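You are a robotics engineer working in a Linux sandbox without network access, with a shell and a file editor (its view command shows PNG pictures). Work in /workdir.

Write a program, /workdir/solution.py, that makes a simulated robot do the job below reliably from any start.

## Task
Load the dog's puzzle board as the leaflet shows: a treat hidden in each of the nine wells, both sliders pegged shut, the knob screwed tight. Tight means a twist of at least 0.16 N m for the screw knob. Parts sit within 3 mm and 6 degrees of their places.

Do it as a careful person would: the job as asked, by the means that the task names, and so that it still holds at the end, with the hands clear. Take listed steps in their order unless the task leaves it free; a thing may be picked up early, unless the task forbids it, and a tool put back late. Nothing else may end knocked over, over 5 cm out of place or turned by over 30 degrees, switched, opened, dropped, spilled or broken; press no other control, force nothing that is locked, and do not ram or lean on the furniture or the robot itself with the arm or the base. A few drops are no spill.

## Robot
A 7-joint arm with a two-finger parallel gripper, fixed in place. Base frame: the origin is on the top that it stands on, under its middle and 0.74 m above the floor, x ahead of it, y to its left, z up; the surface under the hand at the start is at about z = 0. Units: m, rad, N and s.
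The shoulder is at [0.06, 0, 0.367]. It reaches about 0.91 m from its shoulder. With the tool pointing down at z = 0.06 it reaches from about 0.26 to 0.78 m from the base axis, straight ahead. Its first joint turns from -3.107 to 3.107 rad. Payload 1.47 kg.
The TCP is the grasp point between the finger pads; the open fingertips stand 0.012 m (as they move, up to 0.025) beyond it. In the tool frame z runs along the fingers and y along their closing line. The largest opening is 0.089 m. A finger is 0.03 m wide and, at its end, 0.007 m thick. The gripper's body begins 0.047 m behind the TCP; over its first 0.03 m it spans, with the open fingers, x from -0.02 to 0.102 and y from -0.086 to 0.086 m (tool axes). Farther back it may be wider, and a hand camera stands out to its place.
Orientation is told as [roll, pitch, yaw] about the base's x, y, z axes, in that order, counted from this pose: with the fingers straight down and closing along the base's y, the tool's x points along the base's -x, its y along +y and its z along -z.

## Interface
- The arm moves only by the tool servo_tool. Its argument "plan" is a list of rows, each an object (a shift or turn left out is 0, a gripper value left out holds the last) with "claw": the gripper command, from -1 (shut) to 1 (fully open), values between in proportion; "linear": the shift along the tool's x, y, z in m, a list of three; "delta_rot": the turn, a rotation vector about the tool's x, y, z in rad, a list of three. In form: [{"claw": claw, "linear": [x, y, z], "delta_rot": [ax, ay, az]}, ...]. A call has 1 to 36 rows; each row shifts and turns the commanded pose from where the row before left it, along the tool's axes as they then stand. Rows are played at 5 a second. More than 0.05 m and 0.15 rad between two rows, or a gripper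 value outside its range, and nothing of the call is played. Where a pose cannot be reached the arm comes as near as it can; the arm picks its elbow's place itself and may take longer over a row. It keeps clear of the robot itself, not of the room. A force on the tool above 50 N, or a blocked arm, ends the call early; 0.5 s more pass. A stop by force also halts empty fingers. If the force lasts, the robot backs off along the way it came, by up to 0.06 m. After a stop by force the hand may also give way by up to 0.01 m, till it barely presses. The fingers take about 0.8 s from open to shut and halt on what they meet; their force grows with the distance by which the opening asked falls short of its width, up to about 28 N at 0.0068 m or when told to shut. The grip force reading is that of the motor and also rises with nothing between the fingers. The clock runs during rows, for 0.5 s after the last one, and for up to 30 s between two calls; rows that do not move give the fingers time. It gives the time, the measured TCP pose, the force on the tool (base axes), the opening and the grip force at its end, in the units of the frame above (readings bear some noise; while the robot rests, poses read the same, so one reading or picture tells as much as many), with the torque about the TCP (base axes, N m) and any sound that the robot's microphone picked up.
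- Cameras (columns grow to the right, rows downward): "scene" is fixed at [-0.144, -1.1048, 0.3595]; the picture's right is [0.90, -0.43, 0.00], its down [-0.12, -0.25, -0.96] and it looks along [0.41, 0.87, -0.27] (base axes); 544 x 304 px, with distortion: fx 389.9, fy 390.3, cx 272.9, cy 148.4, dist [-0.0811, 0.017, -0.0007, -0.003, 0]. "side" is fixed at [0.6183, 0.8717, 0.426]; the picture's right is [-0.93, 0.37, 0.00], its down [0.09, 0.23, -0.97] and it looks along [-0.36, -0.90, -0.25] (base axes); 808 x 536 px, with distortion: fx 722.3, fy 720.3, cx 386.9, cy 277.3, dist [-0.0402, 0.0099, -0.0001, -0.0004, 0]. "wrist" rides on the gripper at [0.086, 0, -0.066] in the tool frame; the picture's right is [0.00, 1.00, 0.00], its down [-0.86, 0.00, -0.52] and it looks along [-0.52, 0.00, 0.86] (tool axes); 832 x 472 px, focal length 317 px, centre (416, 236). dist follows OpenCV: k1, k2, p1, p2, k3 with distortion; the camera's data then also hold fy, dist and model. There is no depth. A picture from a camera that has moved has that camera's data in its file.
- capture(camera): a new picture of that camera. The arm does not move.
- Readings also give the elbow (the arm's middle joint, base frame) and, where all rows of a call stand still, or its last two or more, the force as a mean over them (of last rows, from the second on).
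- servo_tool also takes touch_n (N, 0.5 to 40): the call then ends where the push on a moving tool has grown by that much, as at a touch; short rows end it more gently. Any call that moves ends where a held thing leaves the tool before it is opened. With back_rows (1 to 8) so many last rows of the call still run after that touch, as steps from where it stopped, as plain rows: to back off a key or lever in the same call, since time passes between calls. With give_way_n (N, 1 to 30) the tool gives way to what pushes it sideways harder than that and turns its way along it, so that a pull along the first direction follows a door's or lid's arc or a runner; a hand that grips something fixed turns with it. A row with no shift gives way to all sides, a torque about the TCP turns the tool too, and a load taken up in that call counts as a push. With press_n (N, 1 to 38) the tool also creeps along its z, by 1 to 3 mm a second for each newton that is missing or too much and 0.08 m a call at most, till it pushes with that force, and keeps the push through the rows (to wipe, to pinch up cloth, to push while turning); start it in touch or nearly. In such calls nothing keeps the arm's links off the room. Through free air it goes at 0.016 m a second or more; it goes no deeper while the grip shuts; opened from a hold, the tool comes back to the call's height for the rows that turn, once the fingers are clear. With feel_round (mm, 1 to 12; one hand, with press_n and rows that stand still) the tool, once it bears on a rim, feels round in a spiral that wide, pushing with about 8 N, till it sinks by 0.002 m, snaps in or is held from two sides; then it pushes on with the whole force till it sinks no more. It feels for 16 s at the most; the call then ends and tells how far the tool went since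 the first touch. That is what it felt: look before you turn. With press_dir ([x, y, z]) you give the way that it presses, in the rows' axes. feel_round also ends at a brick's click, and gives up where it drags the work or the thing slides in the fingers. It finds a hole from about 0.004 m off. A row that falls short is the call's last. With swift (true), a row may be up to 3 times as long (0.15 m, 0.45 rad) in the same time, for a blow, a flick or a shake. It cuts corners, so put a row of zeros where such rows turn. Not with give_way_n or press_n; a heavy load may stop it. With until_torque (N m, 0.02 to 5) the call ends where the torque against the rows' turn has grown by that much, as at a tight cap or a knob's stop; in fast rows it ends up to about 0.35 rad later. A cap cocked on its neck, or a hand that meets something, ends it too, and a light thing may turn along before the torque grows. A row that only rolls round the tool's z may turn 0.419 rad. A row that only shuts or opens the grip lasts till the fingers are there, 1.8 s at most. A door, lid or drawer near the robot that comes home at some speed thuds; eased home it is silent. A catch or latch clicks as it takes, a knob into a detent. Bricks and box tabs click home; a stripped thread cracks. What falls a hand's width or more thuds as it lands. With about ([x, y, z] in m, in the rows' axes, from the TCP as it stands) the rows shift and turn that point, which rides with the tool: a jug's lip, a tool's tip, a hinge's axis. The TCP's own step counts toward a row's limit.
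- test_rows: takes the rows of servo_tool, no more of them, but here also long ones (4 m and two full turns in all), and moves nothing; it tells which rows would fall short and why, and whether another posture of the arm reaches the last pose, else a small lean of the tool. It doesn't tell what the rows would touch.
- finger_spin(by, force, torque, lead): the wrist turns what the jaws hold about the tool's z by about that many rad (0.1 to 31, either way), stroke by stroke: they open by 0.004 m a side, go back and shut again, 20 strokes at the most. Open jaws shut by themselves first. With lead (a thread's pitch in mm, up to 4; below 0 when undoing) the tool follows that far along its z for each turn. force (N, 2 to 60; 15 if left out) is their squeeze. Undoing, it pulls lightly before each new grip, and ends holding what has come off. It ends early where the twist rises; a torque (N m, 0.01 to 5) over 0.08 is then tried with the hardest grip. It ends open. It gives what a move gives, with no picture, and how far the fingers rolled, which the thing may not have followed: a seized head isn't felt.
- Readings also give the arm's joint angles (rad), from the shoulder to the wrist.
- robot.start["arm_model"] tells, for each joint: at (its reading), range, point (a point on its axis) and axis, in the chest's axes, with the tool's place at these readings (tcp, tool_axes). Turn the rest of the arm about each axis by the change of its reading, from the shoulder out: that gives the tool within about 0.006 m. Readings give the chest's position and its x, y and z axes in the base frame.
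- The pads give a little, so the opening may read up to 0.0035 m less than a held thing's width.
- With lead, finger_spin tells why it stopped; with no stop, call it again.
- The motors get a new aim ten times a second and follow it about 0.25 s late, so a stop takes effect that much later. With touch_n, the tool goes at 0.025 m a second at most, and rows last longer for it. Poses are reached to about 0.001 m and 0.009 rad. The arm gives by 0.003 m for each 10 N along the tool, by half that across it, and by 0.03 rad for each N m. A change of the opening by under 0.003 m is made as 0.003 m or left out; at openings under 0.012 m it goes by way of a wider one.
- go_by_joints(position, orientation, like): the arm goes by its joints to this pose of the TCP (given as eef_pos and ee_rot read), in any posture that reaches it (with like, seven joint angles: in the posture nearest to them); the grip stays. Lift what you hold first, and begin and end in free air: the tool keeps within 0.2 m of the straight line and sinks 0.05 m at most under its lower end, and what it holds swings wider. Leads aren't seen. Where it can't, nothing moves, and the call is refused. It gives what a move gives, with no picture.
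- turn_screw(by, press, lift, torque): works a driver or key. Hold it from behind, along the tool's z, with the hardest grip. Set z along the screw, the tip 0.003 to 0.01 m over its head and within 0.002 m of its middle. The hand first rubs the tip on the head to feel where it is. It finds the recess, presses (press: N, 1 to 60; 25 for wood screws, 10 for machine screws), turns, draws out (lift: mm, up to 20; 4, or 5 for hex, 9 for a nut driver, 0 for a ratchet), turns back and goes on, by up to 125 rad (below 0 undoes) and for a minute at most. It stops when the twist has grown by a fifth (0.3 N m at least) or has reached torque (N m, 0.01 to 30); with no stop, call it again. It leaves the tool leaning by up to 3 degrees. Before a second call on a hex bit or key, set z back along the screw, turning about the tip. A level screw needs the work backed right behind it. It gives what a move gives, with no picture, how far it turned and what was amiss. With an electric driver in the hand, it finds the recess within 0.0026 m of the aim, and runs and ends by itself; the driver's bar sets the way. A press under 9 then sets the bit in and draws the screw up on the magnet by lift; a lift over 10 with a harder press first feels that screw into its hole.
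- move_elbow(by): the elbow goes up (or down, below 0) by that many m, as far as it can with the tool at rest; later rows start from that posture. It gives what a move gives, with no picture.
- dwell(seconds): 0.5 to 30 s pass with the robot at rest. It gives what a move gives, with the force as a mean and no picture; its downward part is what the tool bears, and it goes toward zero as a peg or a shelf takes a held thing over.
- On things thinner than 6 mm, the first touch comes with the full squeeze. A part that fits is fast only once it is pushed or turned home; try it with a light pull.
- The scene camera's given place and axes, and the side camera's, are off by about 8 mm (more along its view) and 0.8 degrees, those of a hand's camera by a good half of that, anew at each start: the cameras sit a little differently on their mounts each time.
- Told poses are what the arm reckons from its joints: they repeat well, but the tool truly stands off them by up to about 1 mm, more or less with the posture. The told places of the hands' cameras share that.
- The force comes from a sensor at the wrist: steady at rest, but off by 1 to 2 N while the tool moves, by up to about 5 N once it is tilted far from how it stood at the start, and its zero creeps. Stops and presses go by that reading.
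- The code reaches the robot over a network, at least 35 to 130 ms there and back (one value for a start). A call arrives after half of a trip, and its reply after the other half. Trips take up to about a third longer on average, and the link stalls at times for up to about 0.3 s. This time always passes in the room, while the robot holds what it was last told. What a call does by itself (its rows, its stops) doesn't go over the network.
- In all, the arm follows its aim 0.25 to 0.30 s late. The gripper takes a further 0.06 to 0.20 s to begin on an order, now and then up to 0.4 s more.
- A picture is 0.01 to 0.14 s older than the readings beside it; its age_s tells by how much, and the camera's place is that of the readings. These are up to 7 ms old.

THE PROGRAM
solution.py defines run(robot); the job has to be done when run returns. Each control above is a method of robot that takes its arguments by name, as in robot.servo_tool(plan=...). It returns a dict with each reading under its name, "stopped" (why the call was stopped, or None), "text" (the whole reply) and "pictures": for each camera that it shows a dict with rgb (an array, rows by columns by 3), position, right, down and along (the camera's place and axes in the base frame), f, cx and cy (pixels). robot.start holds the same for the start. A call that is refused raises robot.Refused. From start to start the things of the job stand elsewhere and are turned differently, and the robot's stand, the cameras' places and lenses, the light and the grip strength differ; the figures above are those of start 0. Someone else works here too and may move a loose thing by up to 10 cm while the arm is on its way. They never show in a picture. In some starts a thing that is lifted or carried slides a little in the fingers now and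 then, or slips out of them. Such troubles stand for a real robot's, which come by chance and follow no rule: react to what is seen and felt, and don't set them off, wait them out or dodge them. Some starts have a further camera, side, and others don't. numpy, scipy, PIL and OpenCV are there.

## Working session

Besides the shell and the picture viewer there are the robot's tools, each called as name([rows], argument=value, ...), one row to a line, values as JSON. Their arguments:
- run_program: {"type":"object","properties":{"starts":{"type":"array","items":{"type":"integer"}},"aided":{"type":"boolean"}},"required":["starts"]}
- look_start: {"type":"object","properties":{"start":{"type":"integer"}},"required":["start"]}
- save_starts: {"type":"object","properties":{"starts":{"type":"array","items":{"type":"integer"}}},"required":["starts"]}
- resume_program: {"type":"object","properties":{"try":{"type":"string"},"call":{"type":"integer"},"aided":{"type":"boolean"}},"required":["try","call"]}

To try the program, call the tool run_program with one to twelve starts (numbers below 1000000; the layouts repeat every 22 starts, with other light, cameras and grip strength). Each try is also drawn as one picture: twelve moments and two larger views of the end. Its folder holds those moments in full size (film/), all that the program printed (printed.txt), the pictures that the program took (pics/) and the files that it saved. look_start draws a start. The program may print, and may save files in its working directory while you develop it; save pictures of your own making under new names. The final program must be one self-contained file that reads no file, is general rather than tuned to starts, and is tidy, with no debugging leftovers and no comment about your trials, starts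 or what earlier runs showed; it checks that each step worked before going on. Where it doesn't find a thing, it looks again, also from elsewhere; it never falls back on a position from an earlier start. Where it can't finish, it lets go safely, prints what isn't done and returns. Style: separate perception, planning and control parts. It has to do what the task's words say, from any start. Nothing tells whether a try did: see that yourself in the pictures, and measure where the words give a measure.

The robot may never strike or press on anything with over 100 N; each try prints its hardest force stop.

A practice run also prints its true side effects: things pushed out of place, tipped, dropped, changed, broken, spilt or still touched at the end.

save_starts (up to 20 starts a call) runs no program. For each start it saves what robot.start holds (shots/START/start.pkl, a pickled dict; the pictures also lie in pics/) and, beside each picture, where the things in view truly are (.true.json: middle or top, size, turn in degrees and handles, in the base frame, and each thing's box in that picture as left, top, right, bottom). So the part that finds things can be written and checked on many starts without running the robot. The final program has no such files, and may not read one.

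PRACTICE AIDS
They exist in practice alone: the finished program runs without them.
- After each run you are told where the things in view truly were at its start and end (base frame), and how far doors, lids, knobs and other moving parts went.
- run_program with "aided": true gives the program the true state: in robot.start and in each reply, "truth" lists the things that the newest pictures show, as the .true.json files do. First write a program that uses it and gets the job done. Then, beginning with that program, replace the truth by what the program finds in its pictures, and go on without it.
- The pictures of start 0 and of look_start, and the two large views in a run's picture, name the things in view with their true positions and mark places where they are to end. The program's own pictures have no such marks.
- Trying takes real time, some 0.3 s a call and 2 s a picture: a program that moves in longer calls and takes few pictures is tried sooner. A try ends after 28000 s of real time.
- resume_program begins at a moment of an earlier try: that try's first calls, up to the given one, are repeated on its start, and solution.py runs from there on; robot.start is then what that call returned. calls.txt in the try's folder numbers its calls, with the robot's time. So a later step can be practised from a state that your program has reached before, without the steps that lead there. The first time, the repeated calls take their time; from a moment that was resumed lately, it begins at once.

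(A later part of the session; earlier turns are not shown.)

run_program(starts=[3000,3001,3002,3003,3004,3005,3006,3007,3008,3009,3010], aided=false)

```text
start 3000: the program ran to its end; ended at 990 s after 640 calls; force stops 0; side effects: none; picture: runs/051_start3000/film.png
truly, at the start (base frame, m): puzzle board middle [0.238, -0.169, 0.031], turned -89.0 degrees; liver treat middle [0.169, 0.223, 0.012], turned -107.0 degrees; liver treat middle [0.164, 0.177, 0.012], turned -90.0 degrees; liver treat middle [0.159, 0.131, 0.012], turned -96.0 degrees; liver treat middle [0.215, 0.218, 0.012], turned -102.0 degrees; liver treat middle [0.21, 0.172, 0.012], turned -85.0 degrees; liver treat middle [0.205, 0.126, 0.012], turned -91.0 degrees; liver treat middle [0.26, 0.213, 0.012], turned -97.0 degrees; liver treat middle [0.255, 0.167, 0.012], turned -103.0 degrees; liver treat middle [0.251, 0.122, 0.012], turned -86.0 degrees; cover cup middle [0.431, -0.38, 0.024], turned 2.0 degrees; cover cup middle [0.433, -0.448, 0.024], turned -34.0 degrees; cover cup middle [0.397, -0.55, 0.024], turned 17.0 degrees; bone block middle [0.276, -0.409, 0.013], turned -103.0 degrees; bone block middle [0.27, -0.513, 0.013], turned -98.0 degrees; slider lid middle [0.093, -0.377, 0.016], turned -57.0 degrees
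truly, at the end (base frame, m): puzzle board middle [0.233, -0.169, 0.031], turned -90.0 degrees; liver treat middle [0.298, -0.106, 0.029], turned 164.0 degrees; liver treat middle [0.299, -0.168, 0.029], turned -119.0 degrees; liver treat middle [0.3, -0.233, 0.029], turned -121.0 degrees; liver treat middle [0.227, -0.132, 0.026], turned 135.0 degrees; liver treat middle [0.164, -0.124, 0.018], turned 133.0 degrees; liver treat middle [0.165, -0.215, 0.018], turned -151.0 degrees; liver treat middle [0.262, -0.042, 0.016], turned 162.0 degrees; liver treat middle [0.229, -0.204, 0.026], turned 135.0 degrees; liver treat middle [0.262, -0.294, 0.016], turned 179.0 degrees; cover cup middle [0.299, -0.232, 0.05], turned 3.0 degrees; cover cup middle [0.299, -0.169, 0.05], turned -9.0 degrees; cover cup middle [0.298, -0.104, 0.05], turned 42.0 degrees; bone block middle [0.164, -0.124, 0.042], turned -90.0 degrees; bone block middle [0.165, -0.214, 0.042], turned -90.0 degrees; slider lid middle [0.265, -0.295, 0.043], turned 0.0 degrees
Setback: the treat lies otherwise than it seemed.
Setback: the knob didn't get tight.
Setback: the knob didn't get tight.
Setback: the knob didn't get tight.
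Done: the board is loaded.

start 3001: the program ran to its end; ended at 817 s after 548 calls; force stops 0; side effects: none; picture: runs/051_start3001/film.png
truly, at the start (base frame, m): puzzle board middle [0.465, 0.128, 0.031], turned -135.0 degrees; liver treat middle [0.691, 0.408, 0.012], turned -171.0 degrees; liver treat middle [0.648, 0.392, 0.012], turned -154.0 degrees; liver treat middle [0.605, 0.376, 0.012], turned -160.0 degrees; liver treat middle [0.707, 0.365, 0.012], turned -166.0 degrees; liver treat middle [0.664, 0.349, 0.012], turned -149.0 degrees; liver treat middle [0.621, 0.333, 0.012], turned -155.0 degrees; liver treat middle [0.723, 0.321, 0.012], turned -161.0 degrees; liver treat middle [0.68, 0.305, 0.012], turned -167.0 degrees; liver treat middle [0.637, 0.289, 0.012], turned -150.0 degrees; cover cup middle [0.403, -0.113, 0.024], turned -46.0 degrees; cover cup middle [0.343, -0.155, 0.024], turned -33.0 degrees; cover cup middle [0.37, -0.275, 0.024], turned -23.0 degrees; bone block middle [0.338, -0.06, 0.013], turned -147.0 degrees; bone block middle [0.275, -0.115, 0.013], turned -152.0 degrees; slider lid middle [0.288, 0.019, 0.016], turned -141.0 degrees
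truly, at the end (base frame, m): puzzle board middle [0.465, 0.128, 0.031], turned -135.0 degrees; liver treat middle [0.467, 0.036, 0.029], turned 105.0 degrees; liver treat middle [0.386, 0.14, 0.018], turned 114.0 degrees; liver treat middle [0.487, 0.156, 0.026], turned -164.0 degrees; liver treat middle [0.511, 0.082, 0.029], turned 121.0 degrees; liver treat middle [0.447, 0.208, 0.018], turned 151.0 degrees; liver treat middle [0.396, 0.017, 0.016], turned -179.0 degrees; liver treat middle [0.557, 0.127, 0.029], turned -105.0 degrees; liver treat middle [0.436, 0.105, 0.026], turned -162.0 degrees; liver treat middle [0.576, 0.196, 0.016], turned -166.0 degrees; cover cup middle [0.511, 0.081, 0.05], turned -29.0 degrees; cover cup middle [0.467, 0.036, 0.05], turned 39.0 degrees; cover cup middle [0.556, 0.127, 0.05], turned 30.0 degrees; bone block middle [0.385, 0.143, 0.042], turned -134.0 degrees; bone block middle [0.447, 0.207, 0.042], turned -135.0 degrees; slider lid middle [0.575, 0.196, 0.043], turned 135.0 degrees
Done: the board is loaded.

start 3002: the program ran to its end; ended at 970 s after 615 calls; force stops 0; side effects: none; picture: runs/051_start3002/film.png
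truly, at the start (base frame, m): puzzle board middle [0.293, -0.042, 0.031], turned -83.0 degrees; liver treat middle [0.161, 0.311, 0.012], turned -120.0 degrees; liver treat middle [0.146, 0.267, 0.012], turned -103.0 degrees; liver treat middle [0.131, 0.224, 0.012], turned -109.0 degrees; liver treat middle [0.204, 0.296, 0.012], turned -115.0 degrees; liver treat middle [0.189, 0.252, 0.012], turned -98.0 degrees; liver treat middle [0.174, 0.209, 0.012], turned -104.0 degrees; liver treat middle [0.248, 0.281, 0.012], turned -110.0 degrees; liver treat middle [0.233, 0.237, 0.012], turned -116.0 degrees; liver treat middle [0.218, 0.194, 0.012], turned -99.0 degrees; cover cup middle [0.349, -0.282, 0.024], turned -16.0 degrees; cover cup middle [0.489, -0.295, 0.024], turned -24.0 degrees; cover cup middle [0.472, -0.441, 0.024], turned -6.0 degrees; bone block middle [0.276, -0.309, 0.013], turned -102.0 degrees; bone block middle [0.268, -0.417, 0.013], turned -86.0 degrees; slider lid middle [0.094, -0.177, 0.016], turned -79.0 degrees
truly, at the end (base frame, m): puzzle board middle [0.292, -0.043, 0.031], turned -83.0 degrees; liver treat middle [0.292, -0.08, 0.026], turned 157.0 degrees; liver treat middle [0.338, -0.166, 0.016], turned 96.0 degrees; liver treat middle [0.366, -0.099, 0.029], turned 171.0 degrees; liver treat middle [0.305, 0.085, 0.016], turned -158.0 degrees; liver treat middle [0.358, -0.035, 0.029], turned 157.0 degrees; liver treat middle [0.35, 0.03, 0.029], turned -64.0 degrees; liver treat middle [0.217, -0.008, 0.018], turned 171.0 degrees; liver treat middle [0.282, -0.009, 0.026], turned 172.0 degrees; liver treat middle [0.23, -0.097, 0.018], turned 157.0 degrees; cover cup middle [0.357, -0.034, 0.05], turned 26.0 degrees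; cover cup middle [0.365, -0.098, 0.05], turned -14.0 degrees; cover cup middle [0.348, 0.029, 0.05], turned 45.0 degrees; bone block middle [0.218, -0.007, 0.042], turned -83.0 degrees; bone block middle [0.23, -0.096, 0.042], turned -82.0 degrees; slider lid middle [0.34, -0.164, 0.043], turned 7.0 degrees
Setback: the treat lies otherwise than it seemed.
Setback: the treat lies otherwise than it seemed.
Setback: the fingers met something at the treat.
Done: the board is loaded.

start 3003: the program ran to its end; ended at 957 s after 593 calls; force stops 0; side effects: none; picture: runs/051_start3003/film.png
truly, at the start (base frame, m): puzzle board middle [0.247, -0.174, 0.031], turned -90.0 degrees; liver treat middle [0.222, 0.185, 0.012], turned -113.0 degrees; liver treat middle [0.213, 0.14, 0.012], turned -96.0 degrees; liver treat middle [0.203, 0.095, 0.012], turned -102.0 degrees; liver treat middle [0.267, 0.175, 0.012], turned -108.0 degrees; liver treat middle [0.258, 0.13, 0.012], turned -91.0 degrees; liver treat middle [0.248, 0.085, 0.012], turned -97.0 degrees; liver treat middle [0.312, 0.166, 0.012], turned -103.0 degrees; liver treat middle [0.303, 0.121, 0.012], turned -109.0 degrees; liver treat middle [0.293, 0.076, 0.012], turned -92.0 degrees; cover cup middle [0.352, -0.376, 0.024], turned -7.0 degrees; cover cup middle [0.347, -0.472, 0.024], turned -10.0 degrees; cover cup middle [0.438, -0.512, 0.024], turned 29.0 degrees; bone block middle [0.286, -0.392, 0.013], turned -88.0 degrees; bone block middle [0.284, -0.5, 0.013], turned -95.0 degrees; slider lid middle [0.079, -0.32, 0.016], turned -123.0 degrees
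truly, at the end (base frame, m): puzzle board middle [0.238, -0.173, 0.031], turned -90.0 degrees; liver treat middle [0.268, -0.3, 0.016], turned 91.0 degrees; liver treat middle [0.306, -0.11, 0.029], turned 165.0 degrees; liver treat middle [0.304, -0.174, 0.029], turned -120.0 degrees; liver treat middle [0.234, -0.209, 0.026], turned 135.0 degrees; liver treat middle [0.171, -0.218, 0.018], turned -150.0 degrees; liver treat middle [0.17, -0.128, 0.018], turned -137.0 degrees; liver treat middle [0.27, -0.048, 0.016], turned -105.0 degrees; liver treat middle [0.304, -0.238, 0.029], turned -120.0 degrees; liver treat middle [0.234, -0.138, 0.026], turned -121.0 degrees; cover cup middle [0.304, -0.237, 0.05], turned -17.0 degrees; cover cup middle [0.305, -0.11, 0.05], turned 18.0 degrees; cover cup middle [0.304, -0.174, 0.05], turned 51.0 degrees; bone block middle [0.17, -0.217, 0.042], turned -91.0 degrees; bone block middle [0.171, -0.128, 0.042], turned -91.0 degrees; slider lid middle [0.269, -0.299, 0.043], turned 0.0 degrees
Setback: the treat lies otherwise than it seemed.
Setback: the knob didn't get tight.
Done: the board is loaded.

start 3004: the program ran to its end; ended at 910 s after 562 calls; force stops 0; side effects: none; picture: runs/051_start3004/film.png
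truly, at the start (base frame, m): puzzle board middle [0.252, -0.25, 0.031], turned -103.0 degrees; liver treat middle [0.183, 0.093, 0.012], turned -89.0 degrees; liver treat middle [0.193, 0.048, 0.012], turned -72.0 degrees; liver treat middle [0.203, 0.003, 0.012], turned -78.0 degrees; liver treat middle [0.228, 0.103, 0.012], turned -84.0 degrees; liver treat middle [0.238, 0.058, 0.012], turned -67.0 degrees; liver treat middle [0.248, 0.013, 0.012], turned -73.0 degrees; liver treat middle [0.273, 0.113, 0.012], turned -79.0 degrees; liver treat middle [0.283, 0.068, 0.012], turned -85.0 degrees; liver treat middle [0.293, 0.023, 0.012], turned -68.0 degrees; cover cup middle [0.39, -0.476, 0.024], turned 3.0 degrees; cover cup middle [0.376, -0.568, 0.024], turned 1.0 degrees; cover cup middle [0.402, -0.673, 0.024], turned -7.0 degrees; bone block middle [0.282, -0.48, 0.013], turned -86.0 degrees; bone block middle [0.286, -0.603, 0.013], turned -92.0 degrees; slider lid middle [0.193, -0.498, 0.016], turned -81.0 degrees
truly, at the end (base frame, m): puzzle board middle [0.252, -0.25, 0.031], turned -103.0 degrees; liver treat middle [0.33, -0.203, 0.029], turned -119.0 degrees; liver treat middle [0.316, -0.265, 0.029], turned -134.0 degrees; liver treat middle [0.175, -0.278, 0.018], turned -163.0 degrees; liver treat middle [0.31, -0.134, 0.016], turned -118.0 degrees; liver treat middle [0.256, -0.214, 0.026], turned -134.0 degrees; liver treat middle [0.197, -0.19, 0.018], turned -147.0 degrees; liver treat middle [0.253, -0.379, 0.016], turned 167.0 degrees; liver treat middle [0.24, -0.283, 0.026], turned -149.0 degrees; cover cup middle [0.316, -0.265, 0.05], turned 22.0 degrees; cover cup middle [0.331, -0.202, 0.05], turned 19.0 degrees; cover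 cup middle [0.302, -0.327, 0.05], turned 69.0 degrees; bone block middle [0.176, -0.278, 0.042], turned -103.0 degrees; bone block middle [0.196, -0.191, 0.042], turned -103.0 degrees; slider lid middle [0.254, -0.38, 0.043], turned -13.0 degrees; locking peg middle [0.22, -0.372, 0.036], turned 7.0 degrees
Setback: the treat lies otherwise than it seemed.
Done: the board is loaded.

start 3005: the program ran to its end; ended at 950 s after 621 calls; force stops 0; side effects: none; picture: runs/051_start3005/film.png
truly, at the start (base frame, m): puzzle board middle [0.27, -0.076, 0.031], turned -84.0 degrees; liver treat middle [0.208, 0.321, 0.012], turned -132.0 degrees; liver treat middle [0.184, 0.282, 0.012], turned -115.0 degrees; liver treat middle [0.161, 0.243, 0.012], turned -121.0 degrees; liver treat middle [0.248, 0.297, 0.012], turned -127.0 degrees; liver treat middle [0.224, 0.258, 0.012], turned -110.0 degrees; liver treat middle [0.2, 0.219, 0.012], turned -116.0 degrees; liver treat middle [0.287, 0.273, 0.012], turned -122.0 degrees; liver treat middle [0.263, 0.234, 0.012], turned -128.0 degrees; liver treat middle [0.239, 0.195, 0.012], turned -111.0 degrees; cover cup middle [0.353, -0.293, 0.024], turned -14.0 degrees; cover cup middle [0.422, -0.298, 0.024], turned -6.0 degrees; cover cup middle [0.375, -0.467, 0.024], turned 19.0 degrees; bone block middle [0.268, -0.307, 0.013], turned -90.0 degrees; bone block middle [0.277, -0.407, 0.013], turned -104.0 degrees; slider lid middle [0.162, -0.288, 0.016], turned -86.0 degrees
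truly, at the end (base frame, m): puzzle board middle [0.271, -0.075, 0.031], turned -85.0 degrees; liver treat middle [0.264, -0.039, 0.026], turned 169.0 degrees; liver treat middle [0.206, -0.125, 0.018], turned 140.0 degrees; liver treat middle [0.2, -0.037, 0.018], turned 168.0 degrees; liver treat middle [0.27, -0.111, 0.026], turned 155.0 degrees; liver treat middle [0.315, -0.199, 0.016], turned 96.0 degrees; liver treat middle [0.344, -0.133, 0.029], turned 156.0 degrees; cover cup middle [0.336, -0.069, 0.05], turned 20.0 degrees; cover cup middle [0.342, -0.133, 0.05], turned 12.0 degrees; cover cup middle [0.331, -0.006, 0.05], turned 83.0 degrees; bone block middle [0.208, -0.126, 0.042], turned -84.0 degrees; bone block middle [0.199, -0.037, 0.042], turned -85.0 degrees; slider lid middle [0.314, -0.197, 0.043], turned 5.0 degrees; locking peg middle [0.281, -0.201, 0.036], turned 64.0 degrees; slider lid middle [0.29, 0.053, 0.043], turned 5.0 degrees; locking peg middle [0.256, 0.05, 0.036], turned 78.0 degrees
Setback: the treat lies otherwise than it seemed.
Done: the board is loaded.

start 3006: the program ran to its end; ended at 903 s after 568 calls; force stops 0; side effects: none; picture: runs/051_start3006/film.png
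truly, at the start (base frame, m): puzzle board middle [0.381, -0.283, 0.031], turned -2.0 degrees; liver treat middle [0.067, -0.443, 0.012], turned 21.0 degrees; liver treat middle [0.106, -0.418, 0.012], turned 38.0 degrees; liver treat middle [0.145, -0.394, 0.012], turned 32.0 degrees; liver treat middle [0.043, -0.404, 0.012], turned 26.0 degrees; liver treat middle [0.082, -0.379, 0.012], turned 43.0 degrees; liver treat middle [0.121, -0.355, 0.012], turned 37.0 degrees; liver treat middle [0.018, -0.365, 0.012], turned 31.0 degrees; liver treat middle [0.057, -0.34, 0.012], turned 25.0 degrees; liver treat middle [0.096, -0.316, 0.012], turned 42.0 degrees; cover cup middle [0.555, -0.124, 0.024], turned 99.0 degrees; cover cup middle [0.634, -0.195, 0.024], turned 104.0 degrees; cover cup middle [0.735, -0.106, 0.024], turned 83.0 degrees; bone block middle [0.609, -0.263, 0.013], turned 10.0 degrees; bone block middle [0.711, -0.266, 0.013], turned 7.0 degrees; slider lid middle [0.594, -0.355, 0.016], turned 22.0 degrees
truly, at the end (base frame, m): puzzle board middle [0.381, -0.283, 0.031], turned -2.0 degrees; liver treat middle [0.256, -0.249, 0.016], turned 88.0 degrees; liver treat middle [0.417, -0.288, 0.026], turned 56.0 degrees; liver treat middle [0.508, -0.258, 0.016], turned 60.0 degrees; liver treat middle [0.344, -0.286, 0.026], turned 44.0 degrees; liver treat middle [0.383, -0.216, 0.031], turned 58.0 degrees; liver treat middle [0.424, -0.352, 0.018], turned 42.0 degrees; liver treat middle [0.447, -0.22, 0.029], turned 58.0 degrees; liver treat middle [0.333, -0.35, 0.018], turned 42.0 degrees; liver treat middle [0.319, -0.214, 0.029], turned 29.0 degrees; cover cup middle [0.383, -0.217, 0.05], turned 80.0 degrees; cover cup middle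 [0.447, -0.22, 0.05], turned 97.0 degrees; cover cup middle [0.319, -0.215, 0.05], turned 46.0 degrees; bone block middle [0.334, -0.349, 0.042], turned -2.0 degrees; bone block middle [0.423, -0.353, 0.042], turned -2.0 degrees; slider lid middle [0.256, -0.248, 0.043], turned -2.0 degrees
Setback: the treat lies otherwise than it seemed.
Setback: the treat lies otherwise than it seemed.
Setback: the treat lies otherwise than it seemed.
Setback: the treat wasn't seen where it had been.
Setback: the treat slipped out of the fingers.
Done: the board is loaded.

start 3007: the program ran to its end; ended at 898 s after 562 calls; force stops 0; side effects: none; picture: runs/051_start3007/film.png
truly, at the start (base frame, m): puzzle board middle [0.318, -0.148, 0.031], turned -95.0 degrees; liver treat middle [0.171, 0.173, 0.012], turned -71.0 degrees; liver treat middle [0.193, 0.133, 0.012], turned -54.0 degrees; liver treat middle [0.216, 0.093, 0.012], turned -60.0 degrees; liver treat middle [0.211, 0.195, 0.012], turned -66.0 degrees; liver treat middle [0.233, 0.155, 0.012], turned -49.0 degrees; liver treat middle [0.256, 0.115, 0.012], turned -55.0 degrees; liver treat middle [0.251, 0.218, 0.012], turned -61.0 degrees; liver treat middle [0.273, 0.178, 0.012], turned -67.0 degrees; liver treat middle [0.296, 0.138, 0.012], turned -50.0 degrees; cover cup middle [0.439, -0.362, 0.024], turned -1.0 degrees; cover cup middle [0.355, -0.363, 0.024], turned -29.0 degrees; cover cup middle [0.425, -0.5, 0.024], turned 34.0 degrees; bone block middle [0.278, -0.381, 0.013], turned -98.0 degrees; bone block middle [0.284, -0.496, 0.013], turned -115.0 degrees; slider lid middle [0.107, -0.335, 0.016], turned -84.0 degrees
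truly, at the end (base frame, m): puzzle board middle [0.317, -0.148, 0.031], turned -95.0 degrees; liver treat middle [0.376, -0.218, 0.029], turned -141.0 degrees; liver treat middle [0.246, -0.185, 0.018], turned -137.0 degrees; liver treat middle [0.31, -0.183, 0.026], turned -125.0 degrees; liver treat middle [0.383, -0.154, 0.029], turned -140.0 degrees; liver treat middle [0.253, -0.096, 0.018], turned -110.0 degrees; liver treat middle [0.388, -0.09, 0.029], turned -141.0 degrees; liver treat middle [0.316, -0.112, 0.026], turned -108.0 degrees; liver treat middle [0.336, -0.276, 0.016], turned 173.0 degrees; liver treat middle [0.358, -0.025, 0.016], turned -90.0 degrees; cover cup middle [0.388, -0.09, 0.05], turned 23.0 degrees; cover cup middle [0.377, -0.218, 0.05], turned 8.0 degrees; cover cup middle [0.383, -0.153, 0.05], turned 60.0 degrees; bone block middle [0.245, -0.187, 0.042], turned -95.0 degrees; bone block middle [0.254, -0.097, 0.042], turned -95.0 degrees; slider lid middle [0.36, -0.025, 0.043], turned -5.0 degrees
Done: the board is loaded.

start 3008: the program ran to its end; ended at 913 s after 596 calls; force stops 0; side effects: none; picture: runs/051_start3008/film.png
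truly, at the start (base frame, m): puzzle board middle [0.241, -0.252, 0.031], turned -78.0 degrees; liver treat middle [0.178, 0.119, 0.012], turned -99.0 degrees; liver treat middle [0.18, 0.073, 0.012], turned -82.0 degrees; liver treat middle [0.182, 0.027, 0.012], turned -88.0 degrees; liver treat middle [0.224, 0.121, 0.012], turned -94.0 degrees; liver treat middle [0.226, 0.075, 0.012], turned -77.0 degrees; liver treat middle [0.228, 0.029, 0.012], turned -83.0 degrees; liver treat middle [0.27, 0.123, 0.012], turned -89.0 degrees; liver treat middle [0.272, 0.077, 0.012], turned -95.0 degrees; liver treat middle [0.274, 0.031, 0.012], turned -78.0 degrees; cover cup middle [0.35, -0.486, 0.024], turned -23.0 degrees; cover cup middle [0.423, -0.587, 0.024], turned -17.0 degrees; cover cup middle [0.346, -0.65, 0.024], turned -4.0 degrees; bone block middle [0.278, -0.493, 0.013], turned -92.0 degrees; bone block middle [0.278, -0.605, 0.013], turned -88.0 degrees; slider lid middle [0.19, -0.491, 0.016], turned -84.0 degrees
truly, at the end (base frame, m): puzzle board middle [0.241, -0.252, 0.031], turned -79.0 degrees; liver treat middle [0.318, -0.302, 0.029], turned -154.0 degrees; liver treat middle [0.305, -0.238, 0.029], turned -139.0 degrees; liver treat middle [0.292, -0.176, 0.029], turned -139.0 degrees; liver treat middle [0.183, -0.309, 0.018], turned -153.0 degrees; liver treat middle [0.23, -0.218, 0.026], turned -139.0 degrees; liver treat middle [0.296, -0.369, 0.016], turned -169.0 degrees; liver treat middle [0.164, -0.221, 0.018], turned -154.0 degrees; liver treat middle [0.244, -0.288, 0.026], turned -155.0 degrees; liver treat middle [0.245, -0.122, 0.016], turned -166.0 degrees; cover cup middle [0.293, -0.176, 0.05], turned 3.0 degrees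; cover cup middle [0.305, -0.239, 0.05], turned -5.0 degrees; cover cup middle [0.319, -0.302, 0.05], turned -38.0 degrees; bone block middle [0.183, -0.31, 0.042], turned -78.0 degrees; bone block middle [0.166, -0.222, 0.042], turned -78.0 degrees; slider lid middle [0.246, -0.122, 0.043], turned 11.0 degrees
Setback: the board didn't stay in one place.
Done: the board is loaded.

start 3009: the program ran to its end; ended at 1121 s after 724 calls; force stops 0; side effects: none; picture: runs/051_start3009/film.png
truly, at the start (base frame, m): puzzle board middle [0.252, -0.075, 0.031], turned -84.0 degrees; liver treat middle [0.177, 0.316, 0.012], turned -119.0 degrees; liver treat middle [0.163, 0.273, 0.012], turned -102.0 degrees; liver treat middle [0.148, 0.229, 0.012], turned -108.0 degrees; liver treat middle [0.221, 0.302, 0.012], turned -114.0 degrees; liver treat middle [0.206, 0.258, 0.012], turned -97.0 degrees; liver treat middle [0.192, 0.215, 0.012], turned -103.0 degrees; liver treat middle [0.264, 0.287, 0.012], turned -109.0 degrees; liver treat middle [0.25, 0.244, 0.012], turned -115.0 degrees; liver treat middle [0.235, 0.2, 0.012], turned -98.0 degrees; cover cup middle [0.422, -0.271, 0.024], turned -10.0 degrees; cover cup middle [0.342, -0.309, 0.024], turned 10.0 degrees; cover cup middle [0.458, -0.393, 0.024], turned 15.0 degrees; bone block middle [0.267, -0.297, 0.013], turned -101.0 degrees; bone block middle [0.27, -0.394, 0.013], turned -98.0 degrees; slider lid middle [0.163, -0.293, 0.016], turned -86.0 degrees
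truly, at the end (base frame, m): puzzle board middle [0.25, -0.075, 0.031], turned -84.0 degrees; liver treat middle [0.242, -0.04, 0.026], turned 171.0 degrees; liver treat middle [0.177, -0.037, 0.018], turned 155.0 degrees; liver treat middle [0.322, -0.133, 0.029], turned 155.0 degrees; liver treat middle [0.292, -0.199, 0.016], turned 96.0 degrees; liver treat middle [0.187, -0.126, 0.018], turned 141.0 degrees; liver treat middle [0.309, -0.004, 0.029], turned -174.0 degrees; liver treat middle [0.269, 0.051, 0.016], turned -163.0 degrees; liver treat middle [0.249, -0.11, 0.026], turned 157.0 degrees; liver treat middle [0.316, -0.069, 0.029], turned 170.0 degrees; cover cup middle [0.31, -0.004, 0.05], turned 34.0 degrees; cover cup middle [0.315, -0.068, 0.05], turned 44.0 degrees; cover cup middle [0.322, -0.132, 0.05], turned 29.0 degrees; bone block middle [0.178, -0.036, 0.042], turned -85.0 degrees; bone block middle [0.186, -0.126, 0.042], turned -84.0 degrees; slider lid middle [0.268, 0.054, 0.043], turned 6.0 degrees
Setback: the peg slipped out of the fingers.
Setback: the peg slipped out of the fingers.
Done: the board is loaded.

start 3010: the program ran to its end; ended at 1429 s after 1070 calls; force stops 0; side effects: none; picture: runs/051_start3010/film.png
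truly, at the start (base frame, m): puzzle board middle [0.307, -0.168, 0.031], turned -78.0 degrees; liver treat middle [0.21, 0.231, 0.012], turned -114.0 degrees; liver treat middle [0.2, 0.186, 0.012], turned -97.0 degrees; liver treat middle [0.19, 0.141, 0.012], turned -103.0 degrees; liver treat middle [0.255, 0.221, 0.012], turned -109.0 degrees; liver treat middle [0.245, 0.176, 0.012], turned -92.0 degrees; liver treat middle [0.235, 0.131, 0.012], turned -98.0 degrees; liver treat middle [0.3, 0.211, 0.012], turned -104.0 degrees; liver treat middle [0.29, 0.166, 0.012], turned -110.0 degrees; liver treat middle [0.28, 0.121, 0.012], turned -93.0 degrees; cover cup middle [0.344, -0.398, 0.024], turned 3.0 degrees; cover cup middle [0.48, -0.441, 0.024], turned 2.0 degrees; cover cup middle [0.376, -0.469, 0.024], turned -35.0 degrees; bone block middle [0.268, -0.408, 0.013], turned -92.0 degrees; bone block middle [0.293, -0.491, 0.013], turned -80.0 degrees; slider lid middle [0.097, -0.276, 0.016], turned -59.0 degrees
truly, at the end (base frame, m): puzzle board middle [0.307, -0.168, 0.031], turned -78.0 degrees; liver treat middle [0.309, -0.038, 0.016], turned 176.0 degrees; liver treat middle [0.387, -0.217, 0.029], turned -124.0 degrees; liver treat middle [0.371, -0.154, 0.029], turned -124.0 degrees; liver treat middle [0.363, -0.284, 0.016], turned 101.0 degrees; liver treat middle [0.357, -0.091, 0.029], turned 178.0 degrees; liver treat middle [0.25, -0.226, 0.018], turned -137.0 degrees; liver treat middle [0.295, -0.133, 0.026], turned 147.0 degrees; liver treat middle [0.31, -0.204, 0.026], turned 147.0 degrees; liver treat middle [0.231, -0.138, 0.018], turned -123.0 degrees; cover cup middle [0.344, -0.398, 0.024], turned 3.0 degrees; cover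 cup middle [0.48, -0.441, 0.024], turned 2.0 degrees; cover cup middle [0.376, -0.469, 0.024], turned -35.0 degrees; bone block middle [0.22, -0.44, 0.013], turned -70.0 degrees; bone block middle [0.01, -0.439, 0.013], turned -96.0 degrees; slider lid middle [0.365, -0.284, 0.043], turned 12.0 degrees
Setback: the fingers met something at the treat.
Setback: the block didn't go in.
Setback: the block didn't go in.
Setback: the block didn't go in.
Setback: the block didn't go in.
Setback: the block didn't go in.
Setback: the block didn't go in.
Setback: the block didn't go in.
Setback: no way to the place of the block.
Setback: the block didn't go in.
Setback: the block didn't go in.
Setback: the block didn't go in.
Setback: the block didn't go in.
Setback: the block didn't go in.
Setback: no way to the place of the block.
Not done: block, block, cup, cup, cup, the last look.
```

View /workdir/runs/051_start3010/film.png

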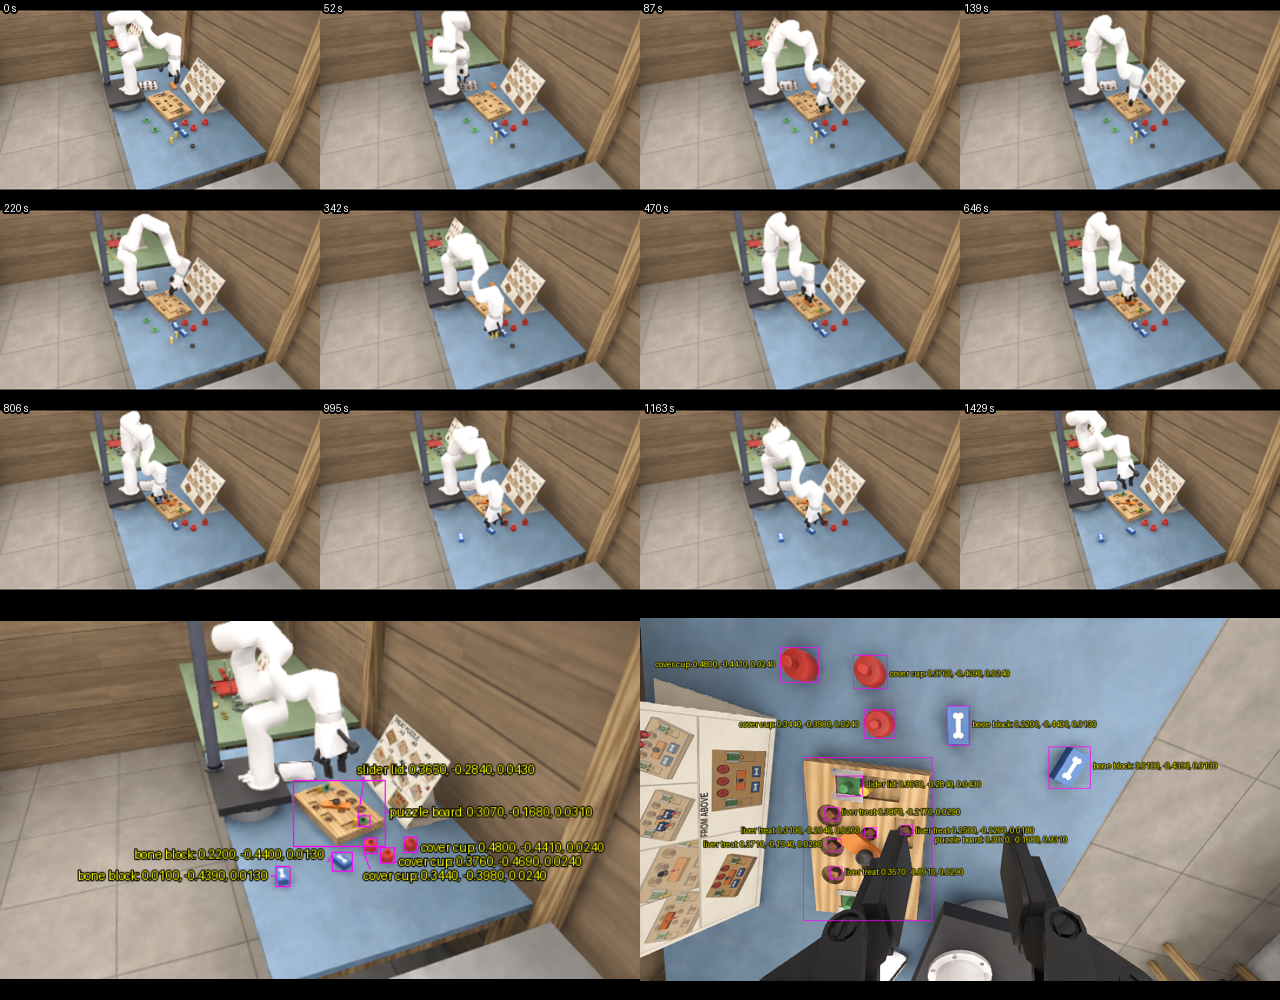

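```bash
cd /workdir; ls runs/051_start3010 runs/051_start3010/film; ls runs/051_start3010/pics | wc -l; cat tools/fp.py; grep -n capture runs/051_start3010/calls.txt | sed -n '50,80p' | cut -c1-100 | tr '\n' ';'
```

```text
runs/051_start3010:
calls.txt
film
film.png
pics
printed.txt
solution.py

runs/051_start3010/film:
00_0s.png
01_52s.png
02_87s.png
03_139s.png
04_220s.png
05_342s.png
06_470s.png
07_646s.png
08_806s.png
09_995s.png
10_1163s.png
11_1429s.png
324
# fp.py RUN cols scale n n n ... : pictures of a final-build run
import sys,cv2,numpy as np
run,cols,k=sys.argv[1],int(sys.argv[2]),float(sys.argv[3]);ims=[]
for n in sys.argv[4:]:
    im=cv2.resize(cv2.imread(f'/workdir/runs/{run}/pics/{int(n):03d}_wrist.png'),None,fx=k,fy=k,interpolation=cv2.INTER_AREA);cv2.putText(im,n,(3,18),0,.6,(0,0,255),2);ims.append(im)
while len(ims)%cols: ims.append(ims[0]*0)
cv2.imwrite('/tmp/a.png',np.vstack([np.hstack(ims[i:i+cols]) for i in range(0,len(ims),cols)]))
288:288 379.8 s capture;293:293 386.6 s capture;302:302 401.1 s capture;309:309 410.4 s capture;315:315 417.5 s capture;323:323 428.9 s capture;335:335 449.6 s capture;483:483 765.7 s capture;490:490 776.2 s capture;497:497 783.4 s capture;502:502 788.8 s capture;509:509 795.5 s capture;514:514 801.0 s capture;519:519 806.3 s capture;525:525 812.7 s capture;531:531 819.2 s capture;535:535 823.2 s capture;540:540 829.1 s capture;547:547 836.4 s capture;552:552 842.1 s capture;559:559 849.7 s capture;566:566 856.8 s capture;573:573 863.9 s capture;578:578 869.5 s capture;583:583 876.9 s capture;590:590 885.5 s capture;598:598 896.5 s capture;603:603 902.6 s capture;610:610 909.8 s capture;617:617 916.6 s capture;624:624 923.6 s capture;
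```

```bash
cd /workdir && ls runs/051_start3010/pics | grep png | sed -n '52,62p' | tr '\n' ' '; sed -n '295,345p' runs/051_start3010/calls.txt | cut -c1-70 | tr '\n' ';'; echo; sed -n '465,492p' runs/051_start3010/calls.txt | cut -c1-70| tr '\n' ';'; grep -n "BAR" src/*.py | cut -c1-220
```

```text
176_wrist.png 181_wrist.png 188_wrist.png 197_wrist.png 204_wrist.png 209_wrist.png 217_wrist.png 223_wrist.png 227_wrist.png 237_wrist.png 240_wrist.png 295 390.1 s servo_tool;296 391.8 s servo_tool;297 393.2 s servo_tool;298 393.3 s test_rows;299 398.7 s servo_tool;300 400.1 s go_by_joints;301 401.1 s servo_tool;302 401.1 s capture;303 402.3 s servo_tool;304 403.1 s servo_tool;305 403.8 s servo_tool;306 408.0 s servo_tool;307 409.0 s servo_tool;308 410.4 s servo_tool;309 410.4 s capture;310 411.6 s go_by_joints;311 411.6 s test_rows;312 412.8 s go_by_joints;313 416.4 s servo_tool;314 417.5 s go_by_joints;315 417.5 s capture;316 418.9 s servo_tool;317 420.9 s servo_tool;318 422.6 s servo_tool;319 424.0 s servo_tool;320 424.0 s test_rows;321 427.6 s servo_tool;322 428.9 s go_by_joints;323 428.9 s capture;324 430.1 s servo_tool;325 432.2 s servo_tool;326 438.8 s servo_tool;327 440.4 s servo_tool;328 441.2 s servo_tool;329 442.9 s servo_tool;330 443.7 s servo_tool;331 444.7 s servo_tool;332 446.1 s servo_tool;333 446.1 s test_rows;334 449.6 s servo_tool;335 449.6 s capture;336 451.1 s servo_tool;337 452.2 s servo_tool;338 454.4 s servo_tool;339 455.2 s go_by_joints;340 455.9 s servo_tool;341 456.7 s servo_tool;342 457.5 s servo_tool;343 458.7 s servo_tool;344 465.3 s servo_tool;345 466.2 s servo_tool;
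465 737.3 s servo_tool;466 738.5 s servo_tool;467 740.8 s go_by_joints;468 741.6 s servo_tool;469 743.0 s servo_tool;470 749.9 s servo_tool;471 751.5 s servo_tool;472 753.6 s go_by_joints;473 754.4 s servo_tool;474 755.2 s servo_tool;475 755.9 s servo_tool;476 757.1 s servo_tool;477 758.5 s servo_tool;478 759.4 s servo_tool;479 760.8 s servo_tool;480 761.2 s test_rows;481 764.6 s servo_tool;482 765.7 s go_by_joints;483 765.7 s capture;484 767.2 s servo_tool;485 769.6 s servo_tool;486 771.3 s servo_tool;487 772.7 s servo_tool;488 772.7 s test_rows;489 776.1 s servo_tool;490 776.2 s capture;491 777.3 s servo_tool;492 778.1 s servo_tool;src/b_models.py:132:BAR = Kind("bar", [bevelled_box(0.055, 0.018, 0.012, 0.0012)], [upright_box(0.055, 0.018, 0.012)],
src/b_models.py:142:KINDS = (CUP, BLOCK, BAR, SLIDER, PEG, KNOB, TREAT)
src/b_models.py:189:    + [Seat("bar", BAR, *POST, POST_TOP, BOARD_TOP, True), Seat("knob", KNOB, *POST, POST_TOP, 0.049)]
src/e_parts.py:23:        elif kind is BAR:
src/e_parts.py:36:    for kind, hues in ((BAR, (16, 44)), (PEG, (44, 70))):
src/e_parts.py:200:    around = view.silhouette([apply(board @ seat.home(), lathe((0.035, -BAR.height), (0.035, 0.0)))]) & ~view.fingers
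src/e_parts.py:246:    for tilt in np.radians(np.arange(0, 91 if kind in (TREAT, PEG, BAR, BLOCK) else 181, 22.5)):
src/e_parts.py:255:    flips = [np.eye(4)] + [turn(x=np.pi)] * (kind in (TREAT, PEG, BAR, BLOCK))
```

```bash
cd /workdir && python3 tools/fp.py 051_start3010 2 0.8 302 309 323 335 490 497; sed -n 128,136p src/b_models.py; sed -n 150,196p src/b_models.py
```

```text
              [upright_box(0.0205, 0.0205, 0.0085), cylinder(0.008, 0.0, 0.031)], np.pi / 2, (0.016,), 0.016, 0.0155,
              ((0, 0.021), (0, 0.026)), 0.7, base=(0.041, ((-0.013, 0.004), (0, 0.004), (0.013, 0.004))))
PEG = Kind("peg", [lathe((0.0068, 0.0), (0.0079, 0.0011), (0.0079, 0.049), (0.007, 0.050))],
           [cylinder(0.0079, 0.0, 0.050)], 0.0, (0.0158,), 0.036, 0.035, ((0, 0.025), (0, 0.034), (0, 0.043)), 0.03)
BAR = Kind("bar", [bevelled_box(0.055, 0.018, 0.012, 0.0012)], [upright_box(0.055, 0.018, 0.012)],
           np.pi, (0.036, None), 0.004, 0.0025, tuple((x, 0.007) for x in (0, -0.03, 0.03, -0.047, 0.047)), 0.5, 0.0047)
KNOB = Kind("knob", [lathe((0.0147, 0.0055), (0.0147, 0.0153)), lathe((0.008, 0.0), (0.008, 0.0055))],
            [cylinder(0.0147, 0.0, 0.0153)], 0.0, (0.0294,), 0.0055, 0.003, ((0, 0.0105),), 0.25)
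BLOCK = Kind("block", [bevelled_box(0.0305, 0.0175, 0.026, 0.0012)], [upright_box(0.0305, 0.0175, 0.026)],
    pose: np.ndarray
    seen_in: object = None
    misses: int = 0
    stray: bool = False  # it doesn't simply stand on the table, so one view can't place it
    sightings: int = 1
    failed: list = field(default_factory=list)  # the grips that didn't get it, as poses in its frame


@dataclass(eq=False)
class Seat:
    """A part's place, in the board's frame. It goes in at the height rim and comes to rest at floor."""
    name: str
    kind: Kind
    x: float
    y: float
    rim: float
    floor: float
    keyed: bool = False  # the part has to be turned as the board is
    slide: float = 0.0  # how far along y from its place the part goes in
    snug: bool = False  # a well so narrow that a treat may jam in it if it is dropped

    def home(self):
        return shift(self.x, self.y, self.floor)

    def entry(self, z):
        return shift(self.x, self.y + self.slide, z)

    def turns(self):
        """The indices into HEADINGS by which the part may be turned in its place."""
        return range(0, len(HEADINGS), int(round(self.kind.period / HEADINGS[1])) if self.keyed else 1)


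SEATS = (
    [Seat("treat under a slider", TREAT, x, 0.030, CHANNEL_FLOOR, 0.008) for x in CHANNELS]
    + [Seat("treat under the bar", TREAT, x, y, BOARD_TOP, 0.018) for x, y in MIDDLE_WELLS]
    + [Seat("treat under a block", TREAT, x, y, POCKET_FLOOR, 0.010) for x, y in POCKETS]
    + [Seat("treat under a cup", TREAT, x, y, CUP_FLOOR, 0.021, snug=True) for x, y in CUP_SEATS]
    + [Seat("slider", SLIDER, x, 0.0314, BOARD_TOP, CHANNEL_FLOOR, True, -0.057) for x in CHANNELS]
    + [Seat("peg", PEG, x, -0.003, CHANNEL_FLOOR, 0.011) for x in CHANNELS]
    + [Seat("bar", BAR, *POST, POST_TOP, BOARD_TOP, True), Seat("knob", KNOB, *POST, POST_TOP, 0.049)]
    + [Seat("block", BLOCK, x, y, BOARD_TOP, POCKET_FLOOR, True) for x, y in POCKETS]
    + [Seat("cup", CUP, x, y, BOARD_TOP, CUP_FLOOR) for x, y in CUP_SEATS])
KNOB_SEAT = next(seat for seat in SEATS if seat.kind is KNOB)

RECESSES = ([cylinder(SNUG_WELL_RADIUS if s.snug else WELL_RADIUS, s.floor, 1, s.x, s.y)
             for s in SEATS if s.kind is TREAT]
            + [cylinder(0.0223, CUP_FLOOR, 1, x, y) for x, y in CUP_SEATS][ WARN:0@0.020] global loadsave.cpp:275 findDecoder imread_('/workdir/runs/051_start3010/pics/309_wrist.png'): can't open/read file: check file path/integrity
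Traceback (most recent call last):
  File "/workdir/tools/fp.py", line 5, in <module>
    im=cv2.resize(cv2.imread(f'/workdir/runs/{run}/pics/{int(n):03d}_wrist.png'),None,fx=k,fy=k,interpolation=cv2.INTER_AREA);cv2.putText(im,n,(3,18),0,.6,(0,0,255),2);ims.append(im)
cv2.error: OpenCV(4.12.0) /io/opencv/modules/imgproc/src/resize.cpp:4208: error: (-215:Assertion failed) !ssize.empty() in function 'resize'
```

View /tmp/a.png

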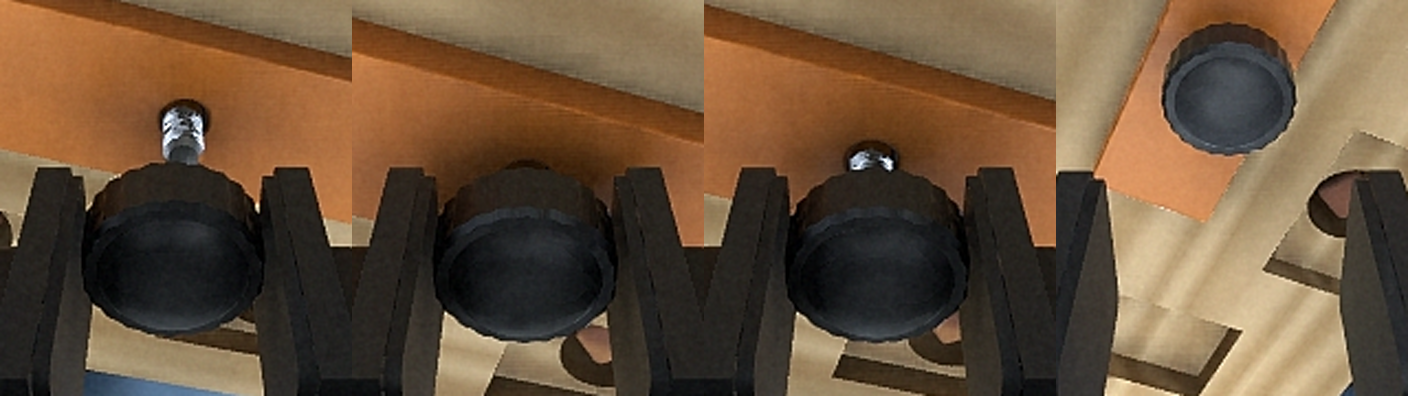

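```bash
cd /workdir && ls runs/051_start3010/pics | grep wrist.png | sort -n | cut -d_ -f1 | tr '\n' ' '; grep capture runs/051_start3010/calls.txt | cut -d' ' -f1 | head -62 | tr '\n' ' '; cat runs/051_start3010/pics/302_wrist.json | head -c 600
```

```text
000 003 007 012 016 020 023 028 033 039 044 054 061 066 077 083 091 101 109 114 123 130 137 145 155 161 165 176 181 188 197 204 209 217 223 227 237 240 246 250 260 266 271 279 288 292 302 308 313 320 328 333 343 350 356 365 378 536 543 550 555 562 567 573 579 585 589 594 601 606 614 621 628 633 638 645 654 659 666 673 680 687 692 700 704 707 712 717 722 726 733 737 740 744 748 756 761 766 771 776 781 788 796 800 805 810 817 824 829 834 841 846 855 863 870 875 882 885 888 892 897 904 911 918 925 930 935 940 945 949 955 961 968 973 978 983 988 992 1000 1007 1015 1021 1026 1033 1038 1043 1048 1052 1058 1065 1070 1078 1083 1090 1096 1100 1108 1116 1123 1127 3 6 10 14 17 20 24 28 33 37 45 51 55 64 69 75 83 90 94 102 108 114 121 130 135 139 148 153 159 167 174 178 186 191 195 204 207 212 216 225 231 235 243 251 255 264 270 274 281 288 293 302 309 315 323 335 483 490 497 502 509 514 {"position": [0.3713, -0.0757, 0.1693], "right": [-0.3001, -0.9539, 0.0023], "down": [-0.7345, 0.2326, 0.6375], "along": [-0.6087, 0.1897, -0.7704], "f": 317.1, "cx": 416.0, "cy": 236.0, "age_s": 0.136}
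```

```bash
cd /workdir && python3 tools/fp.py 051_start3010 2 0.75 343 350 365 378 536 543
```

```text
(no output)
```

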